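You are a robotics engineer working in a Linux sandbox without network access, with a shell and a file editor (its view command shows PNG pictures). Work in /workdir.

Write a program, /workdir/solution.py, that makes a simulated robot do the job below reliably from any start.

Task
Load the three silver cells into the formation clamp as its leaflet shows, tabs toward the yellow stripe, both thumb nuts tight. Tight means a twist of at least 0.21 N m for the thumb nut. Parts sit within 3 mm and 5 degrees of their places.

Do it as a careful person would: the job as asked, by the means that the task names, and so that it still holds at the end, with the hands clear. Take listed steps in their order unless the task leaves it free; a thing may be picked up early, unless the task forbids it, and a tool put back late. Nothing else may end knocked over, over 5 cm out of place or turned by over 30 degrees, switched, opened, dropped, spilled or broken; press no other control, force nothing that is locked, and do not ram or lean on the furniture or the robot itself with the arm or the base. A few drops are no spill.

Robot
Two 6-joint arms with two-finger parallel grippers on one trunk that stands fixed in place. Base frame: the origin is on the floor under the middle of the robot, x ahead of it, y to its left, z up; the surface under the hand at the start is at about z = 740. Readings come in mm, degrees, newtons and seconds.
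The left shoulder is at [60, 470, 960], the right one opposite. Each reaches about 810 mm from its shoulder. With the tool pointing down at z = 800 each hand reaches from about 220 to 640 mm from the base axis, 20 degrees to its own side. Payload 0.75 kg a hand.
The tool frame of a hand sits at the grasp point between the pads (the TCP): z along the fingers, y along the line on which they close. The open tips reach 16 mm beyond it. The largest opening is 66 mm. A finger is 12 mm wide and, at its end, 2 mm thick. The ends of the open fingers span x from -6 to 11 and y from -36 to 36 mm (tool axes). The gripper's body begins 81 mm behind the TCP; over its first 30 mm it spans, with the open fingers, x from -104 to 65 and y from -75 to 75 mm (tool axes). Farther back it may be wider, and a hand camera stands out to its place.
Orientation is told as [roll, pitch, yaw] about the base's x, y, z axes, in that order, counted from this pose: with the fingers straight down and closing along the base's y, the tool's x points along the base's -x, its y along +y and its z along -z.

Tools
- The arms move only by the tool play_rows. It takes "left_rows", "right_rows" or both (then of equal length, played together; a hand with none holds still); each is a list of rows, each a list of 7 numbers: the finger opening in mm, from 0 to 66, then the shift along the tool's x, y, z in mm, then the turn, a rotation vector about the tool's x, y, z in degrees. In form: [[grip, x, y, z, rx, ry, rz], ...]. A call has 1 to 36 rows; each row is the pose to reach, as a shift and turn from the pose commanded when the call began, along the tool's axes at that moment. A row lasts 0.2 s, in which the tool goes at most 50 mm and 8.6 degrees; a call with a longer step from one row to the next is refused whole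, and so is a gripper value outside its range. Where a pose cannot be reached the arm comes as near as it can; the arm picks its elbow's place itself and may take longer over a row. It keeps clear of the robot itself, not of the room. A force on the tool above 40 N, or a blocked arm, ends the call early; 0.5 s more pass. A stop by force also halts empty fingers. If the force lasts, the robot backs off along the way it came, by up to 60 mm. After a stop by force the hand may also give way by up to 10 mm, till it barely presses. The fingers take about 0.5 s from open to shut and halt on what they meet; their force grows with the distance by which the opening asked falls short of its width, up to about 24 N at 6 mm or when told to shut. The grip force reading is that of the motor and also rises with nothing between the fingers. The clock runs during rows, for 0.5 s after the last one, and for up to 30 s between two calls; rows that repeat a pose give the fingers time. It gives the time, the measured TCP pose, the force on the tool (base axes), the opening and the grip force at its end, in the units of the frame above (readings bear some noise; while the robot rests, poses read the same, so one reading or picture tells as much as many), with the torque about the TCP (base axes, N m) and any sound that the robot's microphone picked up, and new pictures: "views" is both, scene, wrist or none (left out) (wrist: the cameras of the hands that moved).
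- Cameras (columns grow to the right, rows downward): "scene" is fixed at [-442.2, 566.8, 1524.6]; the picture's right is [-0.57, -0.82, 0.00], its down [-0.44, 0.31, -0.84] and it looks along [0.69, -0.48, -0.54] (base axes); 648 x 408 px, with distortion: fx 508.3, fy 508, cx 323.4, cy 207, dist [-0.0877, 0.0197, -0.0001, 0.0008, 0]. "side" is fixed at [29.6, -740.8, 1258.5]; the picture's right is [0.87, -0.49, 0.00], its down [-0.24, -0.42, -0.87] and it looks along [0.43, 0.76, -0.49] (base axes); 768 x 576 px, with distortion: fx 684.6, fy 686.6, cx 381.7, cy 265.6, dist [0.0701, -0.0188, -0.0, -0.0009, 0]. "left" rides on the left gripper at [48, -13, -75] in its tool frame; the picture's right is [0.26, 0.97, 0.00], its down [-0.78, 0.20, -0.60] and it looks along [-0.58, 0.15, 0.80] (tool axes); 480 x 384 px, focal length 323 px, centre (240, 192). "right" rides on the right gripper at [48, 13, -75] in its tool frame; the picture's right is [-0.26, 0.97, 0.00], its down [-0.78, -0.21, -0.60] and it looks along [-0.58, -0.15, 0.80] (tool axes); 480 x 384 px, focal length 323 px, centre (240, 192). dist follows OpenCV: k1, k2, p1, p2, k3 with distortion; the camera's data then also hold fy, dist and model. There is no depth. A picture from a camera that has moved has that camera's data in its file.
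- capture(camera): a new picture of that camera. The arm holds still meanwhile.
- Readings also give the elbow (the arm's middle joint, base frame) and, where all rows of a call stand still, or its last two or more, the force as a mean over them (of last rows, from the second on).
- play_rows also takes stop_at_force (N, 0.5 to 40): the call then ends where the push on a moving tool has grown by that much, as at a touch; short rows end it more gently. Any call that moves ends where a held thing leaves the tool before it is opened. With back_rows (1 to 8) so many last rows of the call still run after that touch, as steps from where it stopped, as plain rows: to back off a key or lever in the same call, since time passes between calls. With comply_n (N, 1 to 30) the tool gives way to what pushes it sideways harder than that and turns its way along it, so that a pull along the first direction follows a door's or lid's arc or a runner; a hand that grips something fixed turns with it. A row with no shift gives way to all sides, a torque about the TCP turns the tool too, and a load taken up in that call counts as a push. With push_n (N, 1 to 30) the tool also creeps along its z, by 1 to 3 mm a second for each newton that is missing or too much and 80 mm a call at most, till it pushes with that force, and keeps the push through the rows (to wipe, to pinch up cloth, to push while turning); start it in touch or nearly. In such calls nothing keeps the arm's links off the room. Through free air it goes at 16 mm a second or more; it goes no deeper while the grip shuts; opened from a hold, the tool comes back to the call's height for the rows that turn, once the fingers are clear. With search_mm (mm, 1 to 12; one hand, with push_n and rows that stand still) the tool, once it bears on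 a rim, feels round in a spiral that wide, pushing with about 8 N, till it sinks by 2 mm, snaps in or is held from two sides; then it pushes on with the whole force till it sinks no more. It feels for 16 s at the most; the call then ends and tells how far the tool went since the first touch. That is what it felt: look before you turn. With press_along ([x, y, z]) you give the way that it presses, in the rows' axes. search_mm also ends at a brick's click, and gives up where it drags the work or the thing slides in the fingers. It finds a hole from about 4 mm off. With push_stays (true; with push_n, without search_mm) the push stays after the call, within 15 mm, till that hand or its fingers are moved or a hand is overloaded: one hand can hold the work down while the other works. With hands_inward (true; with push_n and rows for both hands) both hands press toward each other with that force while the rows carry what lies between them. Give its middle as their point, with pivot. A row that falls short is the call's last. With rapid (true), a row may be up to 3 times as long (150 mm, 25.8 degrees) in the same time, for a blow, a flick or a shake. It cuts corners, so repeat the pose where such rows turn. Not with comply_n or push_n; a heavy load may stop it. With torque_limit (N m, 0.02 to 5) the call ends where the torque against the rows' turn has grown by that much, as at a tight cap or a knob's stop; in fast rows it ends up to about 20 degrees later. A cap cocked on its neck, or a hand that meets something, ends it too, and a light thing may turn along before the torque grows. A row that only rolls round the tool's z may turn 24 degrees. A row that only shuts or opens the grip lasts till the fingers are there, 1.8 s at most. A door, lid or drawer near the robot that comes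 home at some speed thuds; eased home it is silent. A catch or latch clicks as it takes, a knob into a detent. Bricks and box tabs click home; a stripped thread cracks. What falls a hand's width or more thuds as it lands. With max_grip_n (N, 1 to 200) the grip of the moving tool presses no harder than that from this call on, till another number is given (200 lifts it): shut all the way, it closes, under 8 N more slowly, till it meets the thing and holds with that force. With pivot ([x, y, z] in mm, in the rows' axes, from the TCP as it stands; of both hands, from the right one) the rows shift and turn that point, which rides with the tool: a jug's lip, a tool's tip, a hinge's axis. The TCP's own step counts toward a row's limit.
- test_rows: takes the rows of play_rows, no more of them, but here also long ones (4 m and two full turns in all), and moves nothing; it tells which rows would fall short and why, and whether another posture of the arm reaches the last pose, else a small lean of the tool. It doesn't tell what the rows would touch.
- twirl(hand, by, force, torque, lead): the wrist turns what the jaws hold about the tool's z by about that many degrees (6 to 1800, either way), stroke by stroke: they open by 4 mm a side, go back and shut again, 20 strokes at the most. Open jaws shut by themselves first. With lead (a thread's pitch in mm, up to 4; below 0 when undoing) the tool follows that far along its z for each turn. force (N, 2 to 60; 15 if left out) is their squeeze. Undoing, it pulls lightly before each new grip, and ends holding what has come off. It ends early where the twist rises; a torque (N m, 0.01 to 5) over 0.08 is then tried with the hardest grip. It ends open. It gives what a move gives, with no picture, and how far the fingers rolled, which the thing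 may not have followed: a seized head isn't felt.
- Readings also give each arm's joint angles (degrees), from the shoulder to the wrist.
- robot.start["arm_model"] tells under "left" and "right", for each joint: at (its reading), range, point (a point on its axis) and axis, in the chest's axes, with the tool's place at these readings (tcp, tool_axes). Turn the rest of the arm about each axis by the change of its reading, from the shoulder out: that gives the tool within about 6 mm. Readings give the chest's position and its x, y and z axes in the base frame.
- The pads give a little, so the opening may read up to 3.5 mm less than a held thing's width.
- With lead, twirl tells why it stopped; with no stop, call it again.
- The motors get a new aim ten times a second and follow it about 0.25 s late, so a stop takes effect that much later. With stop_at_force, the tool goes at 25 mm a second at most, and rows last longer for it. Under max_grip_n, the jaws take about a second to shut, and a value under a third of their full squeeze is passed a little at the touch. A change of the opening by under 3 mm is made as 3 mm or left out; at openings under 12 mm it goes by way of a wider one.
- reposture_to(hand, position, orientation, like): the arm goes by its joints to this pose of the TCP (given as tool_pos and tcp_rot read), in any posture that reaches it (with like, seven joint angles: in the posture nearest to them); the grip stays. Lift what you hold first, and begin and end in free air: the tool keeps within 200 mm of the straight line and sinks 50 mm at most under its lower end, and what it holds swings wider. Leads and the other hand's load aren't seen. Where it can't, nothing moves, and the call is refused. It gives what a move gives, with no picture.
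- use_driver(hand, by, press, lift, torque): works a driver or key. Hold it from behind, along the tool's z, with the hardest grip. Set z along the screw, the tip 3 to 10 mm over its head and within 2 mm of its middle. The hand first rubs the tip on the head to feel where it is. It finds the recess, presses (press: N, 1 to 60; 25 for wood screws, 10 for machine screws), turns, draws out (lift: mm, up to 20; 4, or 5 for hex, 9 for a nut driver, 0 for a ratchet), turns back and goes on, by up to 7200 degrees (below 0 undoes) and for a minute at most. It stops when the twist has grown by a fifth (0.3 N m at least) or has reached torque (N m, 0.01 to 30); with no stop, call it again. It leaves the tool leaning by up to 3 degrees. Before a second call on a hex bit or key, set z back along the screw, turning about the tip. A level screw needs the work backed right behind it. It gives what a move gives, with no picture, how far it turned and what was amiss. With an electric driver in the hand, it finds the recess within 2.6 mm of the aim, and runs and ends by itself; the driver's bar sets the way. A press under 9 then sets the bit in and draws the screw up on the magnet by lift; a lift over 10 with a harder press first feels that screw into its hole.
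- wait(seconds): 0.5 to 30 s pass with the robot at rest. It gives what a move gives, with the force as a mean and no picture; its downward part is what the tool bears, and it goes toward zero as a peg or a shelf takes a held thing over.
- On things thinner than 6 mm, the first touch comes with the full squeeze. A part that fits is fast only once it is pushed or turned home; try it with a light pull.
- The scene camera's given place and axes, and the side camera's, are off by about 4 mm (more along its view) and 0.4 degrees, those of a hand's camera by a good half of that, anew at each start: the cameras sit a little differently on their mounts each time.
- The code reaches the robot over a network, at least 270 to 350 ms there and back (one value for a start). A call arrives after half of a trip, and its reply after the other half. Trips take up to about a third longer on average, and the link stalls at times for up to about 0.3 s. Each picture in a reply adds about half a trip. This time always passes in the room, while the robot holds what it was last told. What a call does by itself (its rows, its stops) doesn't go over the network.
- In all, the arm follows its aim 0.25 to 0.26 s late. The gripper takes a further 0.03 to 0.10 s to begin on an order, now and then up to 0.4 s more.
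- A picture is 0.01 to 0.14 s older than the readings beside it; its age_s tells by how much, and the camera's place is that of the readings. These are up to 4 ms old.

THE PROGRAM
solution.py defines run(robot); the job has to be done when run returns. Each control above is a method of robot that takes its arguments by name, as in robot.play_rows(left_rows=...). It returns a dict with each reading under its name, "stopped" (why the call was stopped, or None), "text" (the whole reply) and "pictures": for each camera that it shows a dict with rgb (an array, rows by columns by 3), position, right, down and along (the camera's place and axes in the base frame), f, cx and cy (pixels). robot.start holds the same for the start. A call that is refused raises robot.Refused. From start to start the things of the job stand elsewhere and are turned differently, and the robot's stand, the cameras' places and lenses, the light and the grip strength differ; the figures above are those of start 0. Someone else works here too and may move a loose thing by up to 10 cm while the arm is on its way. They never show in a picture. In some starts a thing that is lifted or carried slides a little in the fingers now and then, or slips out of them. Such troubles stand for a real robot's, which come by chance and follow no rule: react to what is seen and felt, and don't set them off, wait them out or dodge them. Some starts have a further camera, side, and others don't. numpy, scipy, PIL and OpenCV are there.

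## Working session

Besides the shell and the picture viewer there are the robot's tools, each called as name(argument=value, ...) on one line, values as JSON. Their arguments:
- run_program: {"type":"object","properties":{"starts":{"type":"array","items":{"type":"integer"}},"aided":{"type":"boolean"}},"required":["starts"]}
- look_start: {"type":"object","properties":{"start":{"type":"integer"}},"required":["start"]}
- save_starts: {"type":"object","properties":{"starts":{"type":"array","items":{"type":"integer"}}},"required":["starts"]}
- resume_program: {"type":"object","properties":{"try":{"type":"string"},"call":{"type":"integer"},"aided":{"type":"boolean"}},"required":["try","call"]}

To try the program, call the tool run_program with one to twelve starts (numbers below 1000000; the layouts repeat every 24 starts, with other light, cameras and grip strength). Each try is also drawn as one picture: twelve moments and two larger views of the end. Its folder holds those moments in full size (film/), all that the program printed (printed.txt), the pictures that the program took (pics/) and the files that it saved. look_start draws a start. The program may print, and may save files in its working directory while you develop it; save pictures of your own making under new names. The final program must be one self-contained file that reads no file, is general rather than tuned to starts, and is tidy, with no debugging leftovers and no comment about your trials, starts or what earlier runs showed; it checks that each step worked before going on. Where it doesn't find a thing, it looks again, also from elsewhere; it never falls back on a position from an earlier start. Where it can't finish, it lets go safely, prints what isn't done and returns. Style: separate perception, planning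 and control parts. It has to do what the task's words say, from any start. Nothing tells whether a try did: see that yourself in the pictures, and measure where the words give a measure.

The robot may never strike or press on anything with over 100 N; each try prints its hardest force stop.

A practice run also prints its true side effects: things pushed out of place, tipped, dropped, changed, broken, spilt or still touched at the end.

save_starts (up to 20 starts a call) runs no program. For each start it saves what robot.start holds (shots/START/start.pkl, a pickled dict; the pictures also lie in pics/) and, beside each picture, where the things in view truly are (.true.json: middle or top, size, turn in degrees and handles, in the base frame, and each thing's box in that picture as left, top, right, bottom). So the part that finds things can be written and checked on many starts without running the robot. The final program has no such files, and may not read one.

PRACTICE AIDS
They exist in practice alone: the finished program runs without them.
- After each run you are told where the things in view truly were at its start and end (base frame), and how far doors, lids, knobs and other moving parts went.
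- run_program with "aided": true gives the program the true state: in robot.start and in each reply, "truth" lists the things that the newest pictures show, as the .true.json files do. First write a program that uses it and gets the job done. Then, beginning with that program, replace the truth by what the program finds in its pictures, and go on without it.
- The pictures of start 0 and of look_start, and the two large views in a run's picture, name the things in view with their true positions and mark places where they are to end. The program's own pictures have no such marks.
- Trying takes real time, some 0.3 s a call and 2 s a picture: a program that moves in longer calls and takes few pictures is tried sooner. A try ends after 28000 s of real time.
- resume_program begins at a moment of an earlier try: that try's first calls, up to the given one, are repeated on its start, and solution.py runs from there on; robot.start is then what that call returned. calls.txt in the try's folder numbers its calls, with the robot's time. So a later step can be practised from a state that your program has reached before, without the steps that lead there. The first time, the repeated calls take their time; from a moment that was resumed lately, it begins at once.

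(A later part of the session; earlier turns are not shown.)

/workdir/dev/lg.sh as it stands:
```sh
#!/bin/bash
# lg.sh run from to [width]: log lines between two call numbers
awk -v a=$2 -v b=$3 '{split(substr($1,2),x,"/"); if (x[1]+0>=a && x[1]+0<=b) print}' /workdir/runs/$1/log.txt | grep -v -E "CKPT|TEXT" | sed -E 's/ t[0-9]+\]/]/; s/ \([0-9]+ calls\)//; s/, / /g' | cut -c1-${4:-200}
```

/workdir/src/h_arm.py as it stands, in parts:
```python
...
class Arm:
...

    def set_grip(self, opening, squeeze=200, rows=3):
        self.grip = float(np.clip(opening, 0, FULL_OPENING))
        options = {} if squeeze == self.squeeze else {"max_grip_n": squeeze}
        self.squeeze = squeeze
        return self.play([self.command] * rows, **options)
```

```bash
cd /workdir; cat > dev/sh.sh <<'E'
#!/bin/bash
# sh.sh run from to kind [width]: compact log with only that kind's and the base's poses
/workdir/dev/lg.sh $1 $2 $3 600 | python3 -c "
import sys,re
k='$4'[:3]
for l in sys.stdin:
    if 'held ' in l and 'change' in l and max(abs(float(x)) for x in re.findall(r'-?\d+\.\d',l.split('change')[1].split('open')[0]))<1.5: continue
    if 'set_grip' in l and '(0 ' not in l: continue
    if '] look' in l:
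        l=re.sub(r' corr [^a-z|]*',' ',l); l=re.sub(r'(?!%s|bas)\b[a-z]{3}(\([^)]*\)| \d+/\d+) ?'%k,'',l)
    print(l.rstrip()[:${5:-170}])
"
E
chmod +x dev/sh.sh; grep -E "SETB|=== bar" runs/033_start41/log.txt | grep -v torque | cut -c1-150; dev/sh.sh 033_start41 425 620 bar | grep -v "glide\|align"
```

```text
[406/143 t0] plan === bar right grip(0, 0, 4.5) lean 24 skew 0 cost 3.6 final True (-151.9 -37.8 -0.3 y156.5 t0.0) -> (0.9 -2.0 85.2 y179.8 t0.0) (0 c
[468/166 t0] !!! SETBACK the bar did not go onto the posts
[484/168 t0] plan === bar right grip(0, 0, 4.5) lean 20 skew 0 cost 4.2 final True (-159.6 103.2 -0.2 y-44.8 t0.3) -> (0.7 -1.6 85.2 y-0.0 t0.0) (0 ca
[564/195 t0] !!! SETBACK the bar came off the posts
[576/197 t0] plan === bar right grip(0, 20, 4.5) lean 16 skew 0 cost 5.0 final True (-36.0 -183.2 -0.3 y89.5 t0.2) -> (0.7 -1.2 85.2 y-179.8 t0.0) (0 
[588/201 t0] !!! SETBACK the clamp is not where it was
[601/203 t0] !!! SETBACK the bar is not where it was
[611/207 t0] plan === bar right grip(0, 20, 4.5) lean 24 skew 0 cost 4.9 final True (-197.7 -51.2 -0.4 y-44.2 t8.3) -> (3.3 -0.5 85.2 y-175.9 t0.0) (0
[425/149] look r (5 4 107) bas 50/57 bar 77/102 | bas(0.8 -1.8 -0.3 y-0.1 t0.1) bar(4.6 0.3 102.7 y179.8 t0.8)
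[427/150] look r (4 4 119) bas 61/69 bar 79/106 | bas(0.7 -1.6 -0.3 y-0.0 t0.1) bar(4.1 0.3 114.8 y179.7 t0.4)
[429/151] look r (2 3 113) bas 53/60 bar 79/106 | bas(0.8 -1.7 -0.3 y-0.1 t0.1) bar(1.6 -0.5 108.6 y180.0 t0.4)
[431/151] feel [0.1 2.0 6.1] [0.0 -0.0 0.1] z=103.1 F=[-0.5 -0.8 5.8]
[432/152] look r (-1 3 107) bas 52/59 bar 78/102 | bas(0.8 -1.9 -0.3 y-0.1 t0.1) bar(-1.0 -0.8 103.4 y180.0 t1.5)
[434/153] look r (-1 3 123) bas 63/74 bar 79/106 | bas(0.8 -1.9 -0.3 y-0.1 t0.1) bar(-1.6 -0.6 118.7 y-179.6 t0.9)
[436/154] look r (1 2 113) bas 50/56 bar 79/106 | bas(0.8 -1.9 -0.3 y-0.1 t0.1) bar(1.1 -1.8 109.4 y179.8 t0.0)
[438/154] feel [1.8 3.5 5.8] [0.1 -0.4 0.0] z=102.8 F=[-0.3 -1.2 3.5]
[439/155] look r (2 3 107) bas 48/53 bar 79/101 | bas(0.8 -1.8 -0.3 y-0.1 t0.1) bar(1.8 -0.0 103.1 y179.9 t1.3)
[441/156] look r (2 3 122) bas 55/63 bar 79/106 | bas(0.8 -1.8 -0.3 y-0.0 t0.1) bar(1.6 -0.6 117.8 y-179.6 t0.9)
[443/157] look r (1 1 115) bas 48/53 bar 79/106 | bas(0.8 -1.8 -0.3 y-0.1 t0.1) bar(0.9 -2.7 111.6 y-179.9 t0.7)
[449/157] feel [0.9 4.3 6.6] [0.7 -0.2 -0.2] z=103.6 F=[-6.2 -6.0 2.4]
[450/158] look r (0 4 107) bas 52/56 bar 79/100 | bas(0.8 -1.8 -0.3 y-0.0 t0.1) bar(0.2 0.5 103.4 y179.7 t1.4)
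[452/159]   held 76/101 change [-5.1 -0.1 -1.5] [0.4 -0.8 -0.0] open 23.0
[452/159] look r (1 5 124) bas 66/79 bar 76/101 | bas(0.8 -1.7 -0.3 y-0.1 t0.1) bar(0.2 -3.8 120.4 y179.7 t0.8)
[454/160]   held 78/99 change [-5.0 -0.0 -1.9] [0.4 0.0 0.2] open 23.0
[454/160] look r (3 8 118) bas 65/75 bar 78/99 | bas(0.8 -1.6 -0.3 y-0.1 t0.1) bar(2.1 -5.8 114.3 y179.4 t0.7)
[456/160] feel [-0.7 2.9 1.4] [0.4 0.2 -0.2] z=98.4 F=[-0.8 -1.4 3.1]
[457/161]   held 79/103 change [-0.3 -0.1 1.3] [0.0 5.0 0.1] open 23.0
[457/161] look r (-0 13 102) bas 64/75 bar 79/103 | bas(0.8 -1.6 -0.3 y-0.1 t0.1) bar(-0.6 -1.0 96.9 y179.8 t5.4)
[459/162] look r (0 12 128) bas 81/97 bar 79/110 | bas(0.8 -1.6 -0.3 y-0.1 t0.1) bar(-0.0 -1.4 123.0 y179.9 t5.6)
[461/163] look r (1 13 115) bas 55/62 bar 83/109 | bas(0.8 -1.7 -0.3 y-0.0 t0.1) bar(0.7 -0.5 111.3 y-179.9 t0.3)
[463/163] feel [-0.3 3.5 3.7] [-0.5 -0.2 -0.2] z=100.7 F=[-7.5 -7.2 1.6]
[464/164]   held 80/113 change [-6.3 0.1 -0.8] [-0.3 2.7 -0.3] open 23.0
[464/164] look r (1 12 104) bas 50/58 bar 80/113 | bas(0.8 -1.6 -0.3 y-0.0 t0.1) bar(0.6 -7.1 99.8 y180.0 t2.3)
[465/164] feel [2.4 1.1 1.0] [3.0 -1.6 -0.5] z=96.0 F=[10.7 8.7 3.3]
[466/165]   held 82/104 change [3.5 -0.2 2.2] [-0.1 4.4 0.2] open 23.0
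[466/165] look r (4 19 101) bas 61/71 bar 82/104 | bas(0.8 -1.6 -0.3 y-0.0 t0.1) bar(3.1 3.6 94.9 y179.3 t7.5)
[468/166] look r (2 18 112) bas 64/76 bar 78/107 | bas(0.7 -1.6 -0.3 y-0.0 t0.1) bar(1.7 3.3 106.6 y179.0 t6.8)
[468/166] !!! SETBACK the bar did not go onto the posts
[473/167] look r (-151 116 56) bar 73/108 | bar(-160.6 107.7 48.4 y134.6 t16.6)
[480/167] sink [0.1 0.3 14.5] [0.2 -0.0 0.2] z=15.0 F=[-2.8 -7.3 5.0]
[484/168] look r (-150 111 59) bar 69/138 |
[484/168] recover !!! recovered
[484/168] plan === bar right grip(0 0 4.5) lean 20 skew 0 cost 4.2 final True (-159.6 103.2 -0.2 y-44.8 t0.3) -> (0.7 -1.6 85.2 y-0.0 t0.0)
[486/169] look r (-156 106 53) bar 58/123 |
[488/170] look r (-158 104 14) bar 52/112 |
[492/170] sink [0.1 1.4 1.7] [0.4 -0.3 0.1] z=3.6 F=[1.0 3.1 9.8]
[494/170] set_grip (0 200) -> 23.0 f=33.5
[496/171] look r (-159 102 27) bar 57/108 | bar(-161.3 100.7 23.0 y-45.0 t0.3)
[499/172] look r (2 -0 126) bas 48/55 bar 74/106 | bas(0.6 -1.4 -0.3 y-0.0 t0.1) bar(1.9 -3.1 121.6 y0.6 t1.0)
[501/173] look r (3 1 116) bas 48/54 bar 70/107 | bas(0.6 -1.2 -0.3 y-0.1 t0.1) bar(2.1 -2.1 111.2 y-0.2 t0.6)
[503/173] feel [1.1 -1.0 1.4] [-0.1 0.3 -0.2] z=98.4 F=[-4.4 -5.1 3.4]
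[504/174]   held 67/93 change [0.3 -0.0 0.2] [-0.1 4.2 0.3] open 23.0
[504/174] look r (2 1 103) bas 44/47 bar 67/93 | bas(0.6 -1.2 -0.3 y-0.0 t0.1) bar(1.6 -1.9 98.2 y-0.6 t4.1)
[506/175] look r (2 -0 124) bas 56/64 bar 70/104 | bas(0.6 -1.2 -0.3 y-0.0 t0.1) bar(1.3 -2.6 119.8 y-0.6 t3.9)
[508/176] look r (1 2 115) bas 46/51 bar 71/104 | bas(0.6 -1.2 -0.3 y-0.0 t0.1) bar(0.3 -1.3 110.5 y-0.2 t0.5)
[509/176] feel [-2.8 0.7 0.9] [-0.1 0.3 0.2] z=97.9 F=[-10.9 -11.6 1.5]
[510/177]   held 69/97 change [-0.0 -0.1 0.4] [-0.0 5.1 -0.0] open 23.0
[510/177] look r (-2 3 102) bas 38/46 bar 69/97 | bas(0.6 -1.3 -0.3 y-0.0 t0.1) bar(-2.6 -0.1 97.5 y0.1 t5.0)
[512/178] look r (-3 2 124) bas 48/61 bar 70/103 | bas(0.6 -1.3 -0.3 y-0.0 t0.1) bar(-3.0 -0.1 120.1 y0.2 t4.9)
[514/179] look r (1 1 115) bas 43/47 bar 76/103 | bas(0.6 -1.3 -0.3 y-0.0 t0.1) bar(0.1 -1.5 110.9 y-0.2 t0.4)
[517/179] feel [0.4 2.5 2.7] [0.0 -0.3 0.2] z=99.7 F=[-10.3 -8.5 0.3]
[518/180]   held 69/104 change [-7.8 -0.0 -1.3] [0.8 1.9 0.0] open 23.0
[518/180] look r (2 4 104) bas 34/37 bar 69/104 | bas(0.6 -1.2 -0.3 y-0.0 t0.1) bar(1.9 -7.1 99.3 y0.3 t2.0)
[519/180] feel [-0.1 -1.5 -0.9] [1.6 0.1 0.1] z=94.1 F=[-15.7 -15.5 -0.9]
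[520/181]   held 53/112 change [-6.0 1.1 -3.2] [0.2 0.7 -1.6] open 23.0
[520/181] look r (1 8 98) bas 35/42 bar 53/112 | bas(0.6 -1.3 -0.3 y-0.0 t0.1) bar(1.6 -9.2 96.1 y1.6 t2.3)
[522/182]   held 60/126 change [-11.2 -0.1 0.6] [-1.2 3.9 0.7] open 23.0
[522/182] look r (-1 7 126) bas 46/52 bar 60/126 | bas(0.5 -1.4 -0.3 y0.0 t0.1) bar(-0.1 -21.4 120.5 y0.9 t6.7)
[524/183]   held 40/88 change [-0.7 2.1 -2.8] [0.1 -0.7 -2.6] open 23.0
[524/183] look r (-32 -6 76) bar 40/88 | bar(-29.3 -35.3 79.1 y2.8 t6.4)
[532/183] feel [-0.2 -1.8 4.7] [4.8 -4.8 -0.1] z=101.7 F=[-6.4 -7.5 -2.6]
[533/184] look r (-0 29 104) bas 87/114 bar 49/89 | bas(0.7 -1.2 -0.3 y0.1 t0.1) bar(0.9 -1.1 101.9 y0.3 t6.7)
[535/185] look r (-3 26 130) bas 89/115 bar 43/91 | bas(0.8 -1.2 -0.3 y0.0 t0.2) bar(-1.7 -4.7 127.7 y0.7 t7.1)
[537/186] look r (-33 -8 72) bar 40/91 | bar(-32.3 -38.9 75.8 y-0.7 t7.0)
[545/186] feel [-0.1 -0.6 -3.8] [5.3 -5.3 -0.3] z=93.2 F=[10.4 11.4 0.3]
[546/187]   held 40/81 change [-0.4 0.9 -1.4] [0.6 -1.8 -1.3] open 23.0
[546/187] look r (-0 31 94) bas 90/116 bar 40/81 | bas(0.7 -1.2 -0.4 y0.1 t0.2) bar(1.4 -0.0 94.5 y0.9 t5.9)
[549/187] feel [0.4 -0.0 7.4] [3.4 -4.3 -0.3] z=89.6 F=[7.0 7.9 8.4]
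[550/188]   held 32/84 change [-0.0 1.6 -1.5] [0.4 -0.1 -2.0] open 23.0
[550/188] look r (0 30 89) bas 91/118 bar 32/84 | bas(0.7 -1.2 -0.4 y0.0 t0.2) bar(2.6 -1.6 91.2 y1.8 t5.4)
[552/189]   held 33/91 change [-0.2 -0.2 1.2] [0.0 2.9 0.6] open 23.0
[552/189] look r (-18 6 84) bas 10/16 bar 33/91 | bar(-16.5 -26.0 87.7 y-1.1 t2.1)
[553/189] feel [1.8 -7.2 6.3] [5.3 -3.3 -1.1] z=88.5 F=[6.7 4.0 10.9]
[554/190] look r (1 23 87) bas 86/113 bar 35/83 | bas(0.7 -1.4 -0.4 y0.0 t0.2) bar(1.9 -8.8 88.9 y-1.7 t5.2)
[556/191] look r (-17 0 82) bas 26/46 bar 31/89 | bas(0.5 -1.4 -0.3 y-0.1 t0.3) bar(-14.7 -31.4 88.4 y0.2 t3.1)
[557/191] feel [-0.4 -6.5 7.8] [3.4 -2.3 -0.3] z=90.0 F=[1.7 0.7 11.3]
[558/192] look r (-1 25 87) bas 92/122 bar 31/81 | bas(0.4 -1.6 -0.3 y0.1 t0.3) bar(-0.0 -7.6 89.3 y-1.3 t5.2)
[560/193] look r (-20 -2 80) bar 31/88 | bar(-17.7 -34.3 86.1 y0.4 t3.0)
[561/193] feel [-2.2 -5.6 7.1] [4.4 -2.9 -0.2] z=89.3 F=[4.2 1.6 10.0]
[562/194]   held 33/86 change [-0.2 -1.0 0.2] [-0.1 0.5 1.5] open 23.0
[562/194] look r (-4 25 87) bas 95/125 bar 33/86 | bas(0.6 -1.5 -0.3 y0.2 t0.3) bar(-2.9 -7.4 88.9 y-1.6 t5.7)
[564/195]   held 31/91 change [-0.0 1.0 0.3] [0.1 2.2 -1.1] open 23.0
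[564/195] look r (-25 -5 78) bar 31/91 | bar(-22.2 -37.1 84.4 y0.5 t2.6)
[564/195] !!! SETBACK the bar came off the posts
[568/196]   held 30/94 change [-0.1 -0.2 0.5] [0.1 1.5 0.5] open 23.0
[568/196] look r (-62 -182 67) bas 28/28 bar 30/94 | bas(0.7 -1.3 -0.3 y0.2 t0.3) bar(-29.9 -176.1 62.4 y96.5 t18.5)
[572/196] sink [0.4 -0.2 38.6] [0.4 -0.0 -0.0] z=38.8 F=[1.7 0.0 6.2]
[576/197] look r (-68 -183 81) bas 31/31 bar 90/170 | bas(0.7 -1.2 -0.3 y0.2 t0.3)
[576/197] recover !!! recovered
[576/197] plan === bar right grip(0 20 4.5) lean 16 skew 0 cost 5.0 final True (-36.0 -183.2 -0.3 y89.5 t0.2) -> (0.7 -1.2 85.2 y-179.8 t0.0)
[578/198] look r (-53 -183 50) bas 43/61 bar 46/65 | bas(0.9 -0.9 -0.3 y0.3 t0.4)
[580/199] look r (-55 -183 17) bar 43/62 |
[582/199] sink [-0.3 0.3 0.6] [-0.1 -0.0 -0.1] z=2.2 F=[-6.5 -5.6 4.4]
[583/199] set_grip (0 200) -> 23.0 f=33.2
[585/200] look r (-55 -181 32) bas 29/34 bar 64/90 | bas(0.9 -0.6 -0.3 y0.3 t0.4) bar(-37.1 -180.6 28.0 y89.8 t1.0)
[588/201]   held 60/87 change [-0.2 -0.1 0.4] [0.2 -2.2 -0.6] open 23.0
[588/201] look r (-1 -18 123) bas 0/63 bar 60/87 | bar(-1.8 -0.0 118.7 y-178.8 t2.7)
[588/201] !!! SETBACK the clamp is not where it was
[592/202]   held 61/92 change [-1.2 0.8 2.2] [-1.0 -6.6 2.3] open 23.0
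[592/202] look r (-160 -27 31) bar 61/92 | bar(-147.5 -15.3 24.1 y132.6 t8.5)
[597/202] sink [1.2 2.2 8.3] [0.5 -0.7 0.1] z=8.3 F=[-0.7 -2.6 6.0]
[601/203] look r (-163 -27 55) bar 29/117 |
[601/203] discover 0.7s bar(-195.8 -53.2 -1.3 y-45.2 t9.3) 93/184
[601/203] !!! SETBACK the bar is not where it was
[604/204] look r (-163 -28 101) bar 109/187 |
[604/204] discover 0.0s
[604/204] recover !!! recovered
[607/205] look r (-120 -45 177) bas 160/240 bar 16/51 | bas(2.4 -0.4 -0.0 y2.6 t0.7)
[609/206] look r (-65 -84 175) bas 196/300 bar 39/63 | bas(3.3 -1.0 -0.1 y4.1 t0.7)
[611/207] look r (-152 20 159) bas 88/151 bar 28/44 | bas(4.3 -1.1 0.0 y4.2 t0.7)
[611/207] find_clamp !!! (3.3 -0.5 -0.0 y4.1 t0.0)
[611/207] plan === bar right grip(0 20 4.5) lean 24 skew 0 cost 4.9 final True (-197.7 -51.2 -0.4 y-44.2 t8.3) -> (3.3 -0.5 85.2 y-175.9 t0.0)
[613/208] look r (-184 -39 48) bas 57/57 bar 80/117 | bas(5.2 -0.4 0.1 y4.3 t0.0)
[615/209] look r (-182 -37 18) bar 90/111 |
```

```bash
cd /workdir; ls; wc -l src/*; ls runs | tail -30
```

```text
bak
build.sh
cache
dev
dump.py
fine.txt
log.txt
pics
runs
shots
solution.py
src
start0
   111 src/a_geometry.py
   308 src/b_models.py
   277 src/c_vision.py
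   165 src/c_xsearch.py
    81 src/d_calibration.py
   149 src/e_scene.py
    74 src/f_kinematics.py
   379 src/g_planner.py
   262 src/h_arm.py
   113 src/i_worker.py
   449 src/j_skills.py
  2368 total
026_start12
027_start12
028_start12
029_start12
030_start12
031_start24
031_start25
031_start26
031_start27
031_start28
031_start29
031_start30
031_start31
031_start32
031_start33
031_start34
031_start35
032_start12
033_start36
033_start37
033_start38
033_start39
033_start40
033_start41
033_start42
033_start43
033_start44
033_start45
033_start46
033_start47
```

```bash
cd /workdir; cat src/j_skills.py
```

```text
# ======================================================================
# Control: handling the parts
# ======================================================================

UNSURE = information((3, 3, 0.6), (0.8, 0.8, 3))
UNSURE_TIPPED = information((3, 3, 2), (7, 7, 7))
ON_POSTS = information((1, 1, 3), (2.5, 2.5, 0.7))
ON_STACK = information((1, 1, 0.4), (0.4, 0.4, 0.7))
IN_POCKET = information((2, 2, 1), (2, 2, 2))
ON_THREAD = information((1, 1, 1), (0.3, 0.3, 1))
TIPS = pose(PINCH)


def bore_height(part):
    """The height of the lower mouth of a part's higher bore."""
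    return part.pose[2, 3] + KINDS[part.kind].span * abs(part.pose[2, 1])


def on_posts(part, place):
    """Whether a part has its bores round the posts, the same way round as at its place."""
    offset = np.linalg.norm((part.pose - place)[:2, 3])
    return part.kind != "cell" and offset < 4 and bore_height(part) < POST_TOP - 3.5


def corrected_aim(aim, part, place):
    """The sideways allowance for the next go, after a part came down beside its place."""
    return shortened(aim + 0.5 * (place - part.pose)[:3, 3] * (1, 1, 0), 2.5)


class Handler(Lookout):
    """Picks parts up and puts them down."""

    def sight(self, arm, part):
        """Looks afresh at a part that is about to be picked."""
        part.firmness = UNSURE if abs(tilt_of(part.pose) - 90) > 87 else UNSURE_TIPPED
        view = self.look(arm)
        if part in self.scene.parts and (part.agreement < 0.45 or part.matched < 12):
            self.scene.forget([part])
            self.scene.discover([view])
        if part not in self.scene.parts:
            raise Setback(f"the {part.kind} is not where it was")

    def close_on(self, arm, kind, width):
        arm.relax()
        arm.set_grip(0, KINDS[kind].squeeze, rows=4)
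        if not -5 < arm.opening - width < 3:
            raise Setback(f"the fingers closed to {arm.opening:.0f} mm on the {kind}")

    def take(self, move):
        """Closes the fingers on a part; tells the way in which to lift it."""
        arm, part, spec, grip = move.grasp.arm, move.part, KINDS[move.part.kind], move.grasp.grip
        part.pose = move.source
        closing = (part.pose @ move.approach)[:3, 1]
        upward = unit(UP - closing * closing[2])

        def hand(height):
            return pose(height * upward) @ part.pose @ move.approach

        arm.grip, hover = move.opening, spec.height - grip.point[2] + spec.depth + 7
        self.travel(arm, hand(45))
        self.sight(arm, part)
        shift, degrees = gap(part.pose, move.source)
        if (shift > 4 or degrees > 2) and not possible(arm, hand(3), move.opening, self.scene.relief()):
            raise Setback(f"the {part.kind} needs another grasp")
        arm.glide(hand(hover))
        self.sight(arm, part)
        arm.align(TIPS, hand(hover) @ TIPS, 30, 1.5)
        if arm.miss(TIPS, hand(hover) @ TIPS, 0) > 5:
            raise Setback(f"the hand did not get over the {part.kind}")
        arm.glide(hand(4), 6)
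        if arm.sink(TIPS, hand(0) @ TIPS, push=7) > 3.3:
            raise Setback(f"the fingers did not get down beside the {part.kind}")
        self.close_on(arm, part.kind, grip.width)
        arm.held, arm.hold, arm.slipped = part, pinched(inverse(arm.tool) @ part.pose, move.grasp), False
        return upward

    def watch(self, arm):
        """Looks with a part in the hand, and checks that it is still there."""
        if arm.opening < min(grip.width for grip in KINDS[arm.held.kind].grips) - 8:
            arm.slipped = True
            raise Setback(f"the {arm.held.kind} slipped out of the fingers")
        self.look(arm)

    def bring(self, arm, frame):
        """Carries the part in the hand to a pose over the clamp, and checks that the clamp is there."""
        self.travel(arm, frame @ inverse(arm.hold))
        self.watch(arm)
        if self.scene.clamp_lost:
            raise Setback("the clamp is not where it was")

    def release(self, move, height=30):
        """Lets go of a part that bears on something, and rises from it."""
        arm = move.grasp.arm
        arm.relax()
        arm.held = None
        arm.set_grip(move.grasp.grip.width + 2 * FINGER_GAP, rows=3)
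        arm.rise(height)

    def set_down(self, move, tool):
        """Brings the part in the hand down on the kit board, with the hand in about that pose."""
        arm = move.grasp.arm

        def hand(height):
            lowest = apply(tool @ arm.hold, SKINS[move.part.kind])[:, 2].min()
            return raised(tool, height - lowest)

        self.travel(arm, hand(20))
        self.watch(arm)
        arm.glide(hand(4), 8)
        arm.sink(TIPS, raised(tool, -2) @ TIPS)

    def put(self, move, spot):
        """Sets the part in the hand aside."""
        arm, part = move.grasp.arm, move.part
        self.set_down(move, spot @ move.grasp.tool)
        level = swing(part.pose[:3, 2], spot[:3, 2]) @ part.pose[:3, :3]
        resting = pose((*part.pose[:2, 3], spot[2, 3]), level)
        self.release(move, 45)
        part.pose = resting
        self.sight(arm, part)

    def topple(self, move):
        """Stands the part in the hand on its edge, and lets it tip onto its foot."""
        self.set_down(move, move.destination @ inverse(move.grasp.arm.hold))
        self.release(move, 60)
        self.scene.forget([move.part])

    def enter(self, arm, over):
        """Gets the part in the hand onto the tips of the posts."""
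        part, aim = arm.held, np.zeros(3)
        self.bring(arm, over(POST_TOP + 20))
        for _ in range(6):
            arm.glide(over(POST_TOP + 7) @ inverse(arm.hold))
            self.watch(arm)
            arm.align(arm.hold, pose(aim) @ over(POST_TOP + 5), KINDS[part.kind].span, 1.2)
            arm.feel(arm.hold, pose(aim) @ over(THREAD_START - (1 if part.kind == "nut" else 2)), 2.2)
            self.watch(arm)
            aim = corrected_aim(aim, part, over(0))
            if KINDS[part.kind].round and part.pose[2, 3] > THREAD_START + 0.5:
                arm.seek(3.5)
                self.watch(arm)
            elif not on_posts(part, over(0)) and bore_height(part) < POST_TOP - 1:
                arm.feel(arm.hold, over(THREAD_START - 4), 1.2, 16)
                self.watch(arm)
            if on_posts(part, over(0)):
                return
            arm.rise(POST_TOP + 16 - part.pose[2, 3], free=False)
            self.watch(arm)
        raise Setback(f"the {part.kind} did not go onto the posts")

    def lower(self, arm, over, level):
        """Works the part in the hand down the posts in stages, easing it up where it catches."""
        part, catches = arm.held, 0
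        while bore_height(part) > level + 2 and catches < 6:
            height = part.pose[2, 3]
            if height > STUB_FOOT:
                arm.align(arm.hold, over(height), KINDS[part.kind].span, 0.8, tries=2, pressing=True)
            goal = max(level - 3, STUB_FOOT - 8 if height > STUB_FOOT - 2 else height - 22)
            arm.feel(arm.hold, over(goal), 0.8 + 0.2 * catches, 20)
            self.watch(arm)
            if bore_height(part) > max(level + 2, goal + 5.5):
                catches += 1
                arm.glide(over(bore_height(part) + 5) @ inverse(arm.hold), 8, free=False)
                self.watch(arm)

    def thread(self, move, over, level):
        """Lowers the part in the hand down the posts, and checks where it rests."""
        arm, part = move.grasp.arm, move.part
        self.lower(arm, over, level)
        if not on_posts(part, over(level)):
            raise Setback(f"the {part.kind} came off the posts")
        let_go, down = part.pose, KINDS[part.kind].round or bore_height(part) < level + 3
        self.release(move)
        for guess in [over(level)] if down else [over(level), let_go]:
            part.pose, part.firmness = guess, ON_STACK if down else ON_POSTS
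            self.scene.observe(arm, arm.picture())
            if part.agreement > 0.5:
                break
        if not down and (part.agreement < 0.5 or bore_height(part) > level + 3):
            raise Setback(f"the {part.kind} is not down on the stack")

    def seat(self, move, place):
        """Lowers the cell in the hand into its carrier's pocket, and checks where it rests."""
        arm, part, aim = move.grasp.arm, move.part, np.zeros(3)
        self.bring(arm, raised(place(), 35))
        for _ in range(4):
            arm.glide(pose(aim + 10 * UP) @ place() @ inverse(arm.hold))
            for _ in range(2):
                self.watch(arm)
                arm.align(arm.hold, pose(aim + 7 * UP) @ place(), KINDS[part.kind].span, 1.2)
            arm.feel(arm.hold, pose(aim - 3 * UP) @ place(), 2.0)
            self.watch(arm)
            if np.abs(difference(part.pose, place())[:3]).max() < 2:
                break
            aim = corrected_aim(aim, part, place())
            arm.rise(12, free=False)
        else:
            raise Setback("the cell did not go into its pocket")
        self.release(move)
        part.firmness = IN_POCKET
        self.look(arm)
        step = difference(part.pose, place())
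        if part.agreement < 0.4 or np.abs(step[:2]).max() > 2.2 or np.degrees(np.abs(step[3:]).max()) > 2.5:
            raise Setback("the cell does not lie in its pocket")

    def withdraw(self, arm, opening):
        """Opens the fingers and rises."""
        arm.relax()
        arm.held = None
        arm.set_grip(opening)
        arm.rise(45)

    def recover(self, move):
        """Brings the hand, empty, clear of everything after a setback."""
        arm, part = move.grasp.arm, move.part
        if arm.held is not None and not arm.slipped and not on_posts(part, move.destination):
            arm.relax()
            arm.rise(20)
            spot = Router(self.arms, self.scene, part, move.destination).spot_for(move.grasp)
            return self.put(move, move.source if spot is None else spot)
        if arm.held is not None and arm.slipped:
            self.scene.forget([part])
        self.withdraw(arm, move.opening)
        self.scene.discover([self.look(arm)])


# ======================================================================
# Control: the thumb nuts
# ======================================================================

TIGHT_TORQUE = 0.21
TORQUE_MARGIN = 0.03
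SEATING_TORQUE = 0.13
HIGHEST_SEAT = 94.0
USUAL_SEAT = 89.5
LOWEST_SEAT = 85.0
NUT_OPENING = 46.0
NUT_TIPS = 6.0


def counted_height(nut):
    """Where a nut's turns so far have brought it, had there been no stop."""
    return THREAD_START - PITCH * nut.wound / 360


class Fitter(Handler):
    """Starts, runs down and tightens thumb nuts, stroke by stroke."""

    def find_on_post(self, arm, nut):
        """Looks for a nut where it should be on its post."""
        posts = apply(self.scene.base.pose, [(0, y, 0) for y in POSTS_Y]) * (1, 1, 0)
        post = posts[np.linalg.norm(posts - nut.pose[:3, 3], axis=1).argmin()]
        nut.pose, nut.firmness = pose(post + max(counted_height(nut), STUB_FOOT) * UP), ON_THREAD
        self.look(arm)
        if nut.agreement < 0.4:
            raise Setback("a nut is not on its post")

    def start_nut(self, move, over):
        """Turns the nut in the hand onto its thread."""
        arm, nut = move.grasp.arm, move.part
        self.enter(arm, over)
        nut.wound, _ = arm.screw(nut.pose[:3, 3], FIRST_STROKE, 15, torque_limit=0.25)
        self.release(move)
        self.find_on_post(arm, nut)

    def grip_nut(self, arm, nut, tool):
        self.find_on_post(arm, nut)
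        arm.align(TIPS, pose(nut.pose[:3, 3] + NUT_TIPS * UP, tool[:3, :3]), 0, 1.3)
        self.close_on(arm, "nut", 30)

    def swing_back(self, arm, nut, degrees):
        arm.relax()
        arm.set_grip(NUT_OPENING)
        upright = angle_between(arm.tool[:3, 2], -UP) < 8
        arm.follow(arm.circling(nut.pose[:3, 3], degrees, 0), 80 if upright else 55, rapid=True)

    def stroke(self, arm, nut, tool, arc):
        """Turns a nut through an arc, or till it seats; tells if it may have seated."""
        self.grip_nut(arm, nut, tool)
        wary = counted_height(nut) - PITCH * arc / 360 < HIGHEST_SEAT
        turned, resisted = arm.screw(nut.pose[:3, 3], arc, 38, **({"torque_limit": SEATING_TORQUE} if wary else {}))
        nut.wound += turned
        self.swing_back(arm, nut, turned)
        return resisted or counted_height(nut) < USUAL_SEAT

    def tighten(self, arm, nut, tool):
        """Turns a seated nut on in small steps till the pads slip; tells the twist read at two steps or more."""
        self.grip_nut(arm, nut, tool)
        twists, turned = [], 0
        for _ in range(9):
            turned += arm.screw(nut.pose[:3, 3], 5, 10)[0]
            twists.append(arm.twist)
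        self.swing_back(arm, nut, turned)
        return sorted(twists)[-2]

    def run_down(self, arm, tool, arc, nut, until):
        """Winds a nut down to a height at most, and tightens it if it seats; tells the twist that it bore."""
        arm.grip = NUT_OPENING
        self.travel(arm, raised(tool, 25))
        idle, twists = arm.idle_twist(), [0.0]
        self.look(arm)
        arm.glide(tool)
        while counted_height(nut) > until and max(twists) < TIGHT_TORQUE + TORQUE_MARGIN:
            if self.stroke(arm, nut, tool, arc):
                twists.append(self.tighten(arm, nut, tool) - idle)
            if sum(twist > SEATING_TORQUE for twist in twists) == 3 or len(twists) > 12:
                break
        return max(twists)

    def wind(self, nut, until=LOWEST_SEAT):
        """Runs a nut down with the arm that can do it best; tells the twist that it bore."""
        for _ in range(4):
            found = stroke_for(self.arms, nut.pose[:3, 3] + NUT_TIPS * UP)
            if found is None:
                break
            arm = found[0]
            try:
                twist = self.run_down(*found, nut, until)
                arm.rise(35)
                return twist
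            except Setback as setback:
                print(f"{setback}; trying again")
                self.withdraw(arm, NUT_OPENING)
                self.find_clamp()
        raise Setback("a nut could not be turned")


# ======================================================================
# Control: the job
# ======================================================================

# The leaflet's steps: the part, and its y and height on the clamp's base.
STEPS = [("carrier", 0, 15), ("cell", 0, 23), ("carrier", 0, 27), ("cell", 0, 35), ("carrier", 0, 39),
         ("cell", 0, 47), ("plate", 0, 51.5), ("spring", 70, 59.5), ("spring", -70, 59.5), ("bar", 0, 85.2),
         ("nut", 70, THREAD_START), ("nut", -70, THREAD_START)]
BAR_TOP = 93.0


class Worker(Fitter):
    """Carries out the leaflet's steps."""

    def plan(self, kind, goal, failed):
        """The best first move for a part of a kind; one that lies on the clamp comes first."""
        for _ in range(3):
            if self.scene.missing(kind):
                self.search(kind)
            parts = self.scene.loose(kind)
            astray = [part for part in parts if gap(part.pose, goal)[0] < 90 and part.pose[2, 3] > BASE_TOP - 3]
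            moves = [Router(self.arms, self.scene, part, goal, failed).first_move() for part in astray or parts]
            if any(moves):
                return min(filter(None, moves), key=lambda move: move.cost)
            self.scene.forget(parts)
        raise Setback(f"no {kind} was found within reach")

    def carry_out(self, move, place):
        arm, part = move.grasp.arm, move.part
        turned, level = inverse(place()) @ move.destination, place()[2, 3]

        def over(height):
            return raised(place(), height - level) @ turned

        threaded = move.final and on_posts(part, place()) and gap(move.source, move.destination)[1] < 30
        upward = self.take(move)
        if not threaded:
            arm.rise(28, upward)
        self.watch(arm)
        if not move.final:
            return self.topple(move) if move.topples else self.put(move, move.destination)
        if part.kind == "cell":
            self.seat(move, place)
        elif part.kind == "nut":
            self.start_nut(move, over)
        else:
            if not threaded:
                self.enter(arm, over)
            self.thread(move, over, level)
        part.placed = True

    def attempt(self, move, place):
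        """Carries out a move, and leaves the hand empty however it goes; tells if it went well."""
        try:
            self.carry_out(move, place)
            return True
        except Setback as setback:
            print(f"{setback}; trying again")
        for _ in range(3):
            try:
                self.recover(move)
                return False
            except Setback as setback:
                print(f"{setback}; backing off")
        raise Setback(f"the {move.grasp.arm.side} hand could not be got clear")

    def do_step(self, kind, y, z):
        carriers = [part for part in self.scene.parts if part.kind == "carrier" and part.placed]

        def place():
            under = max(carriers, key=lambda part: part.pose[2, 3]) if kind == "cell" else self.scene.base
            return flat_pose(*apply(under.pose, (0, y, 0))[:2], z, yaw_of(under.pose))

        failed = []
        for _ in range(12):
            if self.clamp_doubted:
                self.find_clamp()
            move = self.plan(kind, place(), failed)
            if not self.attempt(move, place):
                failed.append(move.grasp)
            if move.part.placed:
                return move.part
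        raise Setback(f"the {kind} could not be put in place")

    def do_nuts(self):
        """The nuts go down by turns, so that the bar stays level, till neither turns any farther."""
        first = self.do_step(*STEPS[-2])
        self.wind(first, BAR_TOP)
        second, twists = self.do_step(*STEPS[-1]), []
        for nut in 3 * [second, first]:
            wound = nut.wound
            twists.append(self.wind(nut))
            if len(twists) > 2 and nut.wound - wound < 90 and min(twists[-2:]) >= TIGHT_TORQUE:
                return
        raise Setback(f"the nuts bore {twists[-1]:.2f} and {twists[-2]:.2f} N m")

    def work(self):
        self.survey()
        for step in STEPS[:-2]:
            self.do_step(*step)
        self.do_nuts()

    def clear_hands(self):
        for arm in self.arms:
            try:
                if arm.held is not None:
                    self.withdraw(arm, arm.opening + 2 * FINGER_GAP)
                self.park(arm)
            except Setback as setback:
                print(setback)


def run(robot):
    worker = Worker(robot)
    try:
        worker.work()
        print("Done: the three cells are loaded and both thumb nuts are tight.")
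    except Exception as trouble:
        placed = sum(part.placed for part in worker.scene.parts)
        left = [f"the {kind}" for kind, _, _ in STEPS[placed:]] + ["tightening the nuts"]
        print(f"Stopped: {trouble}. Not done: {', '.join(left)}.")
    worker.clear_hands()
```

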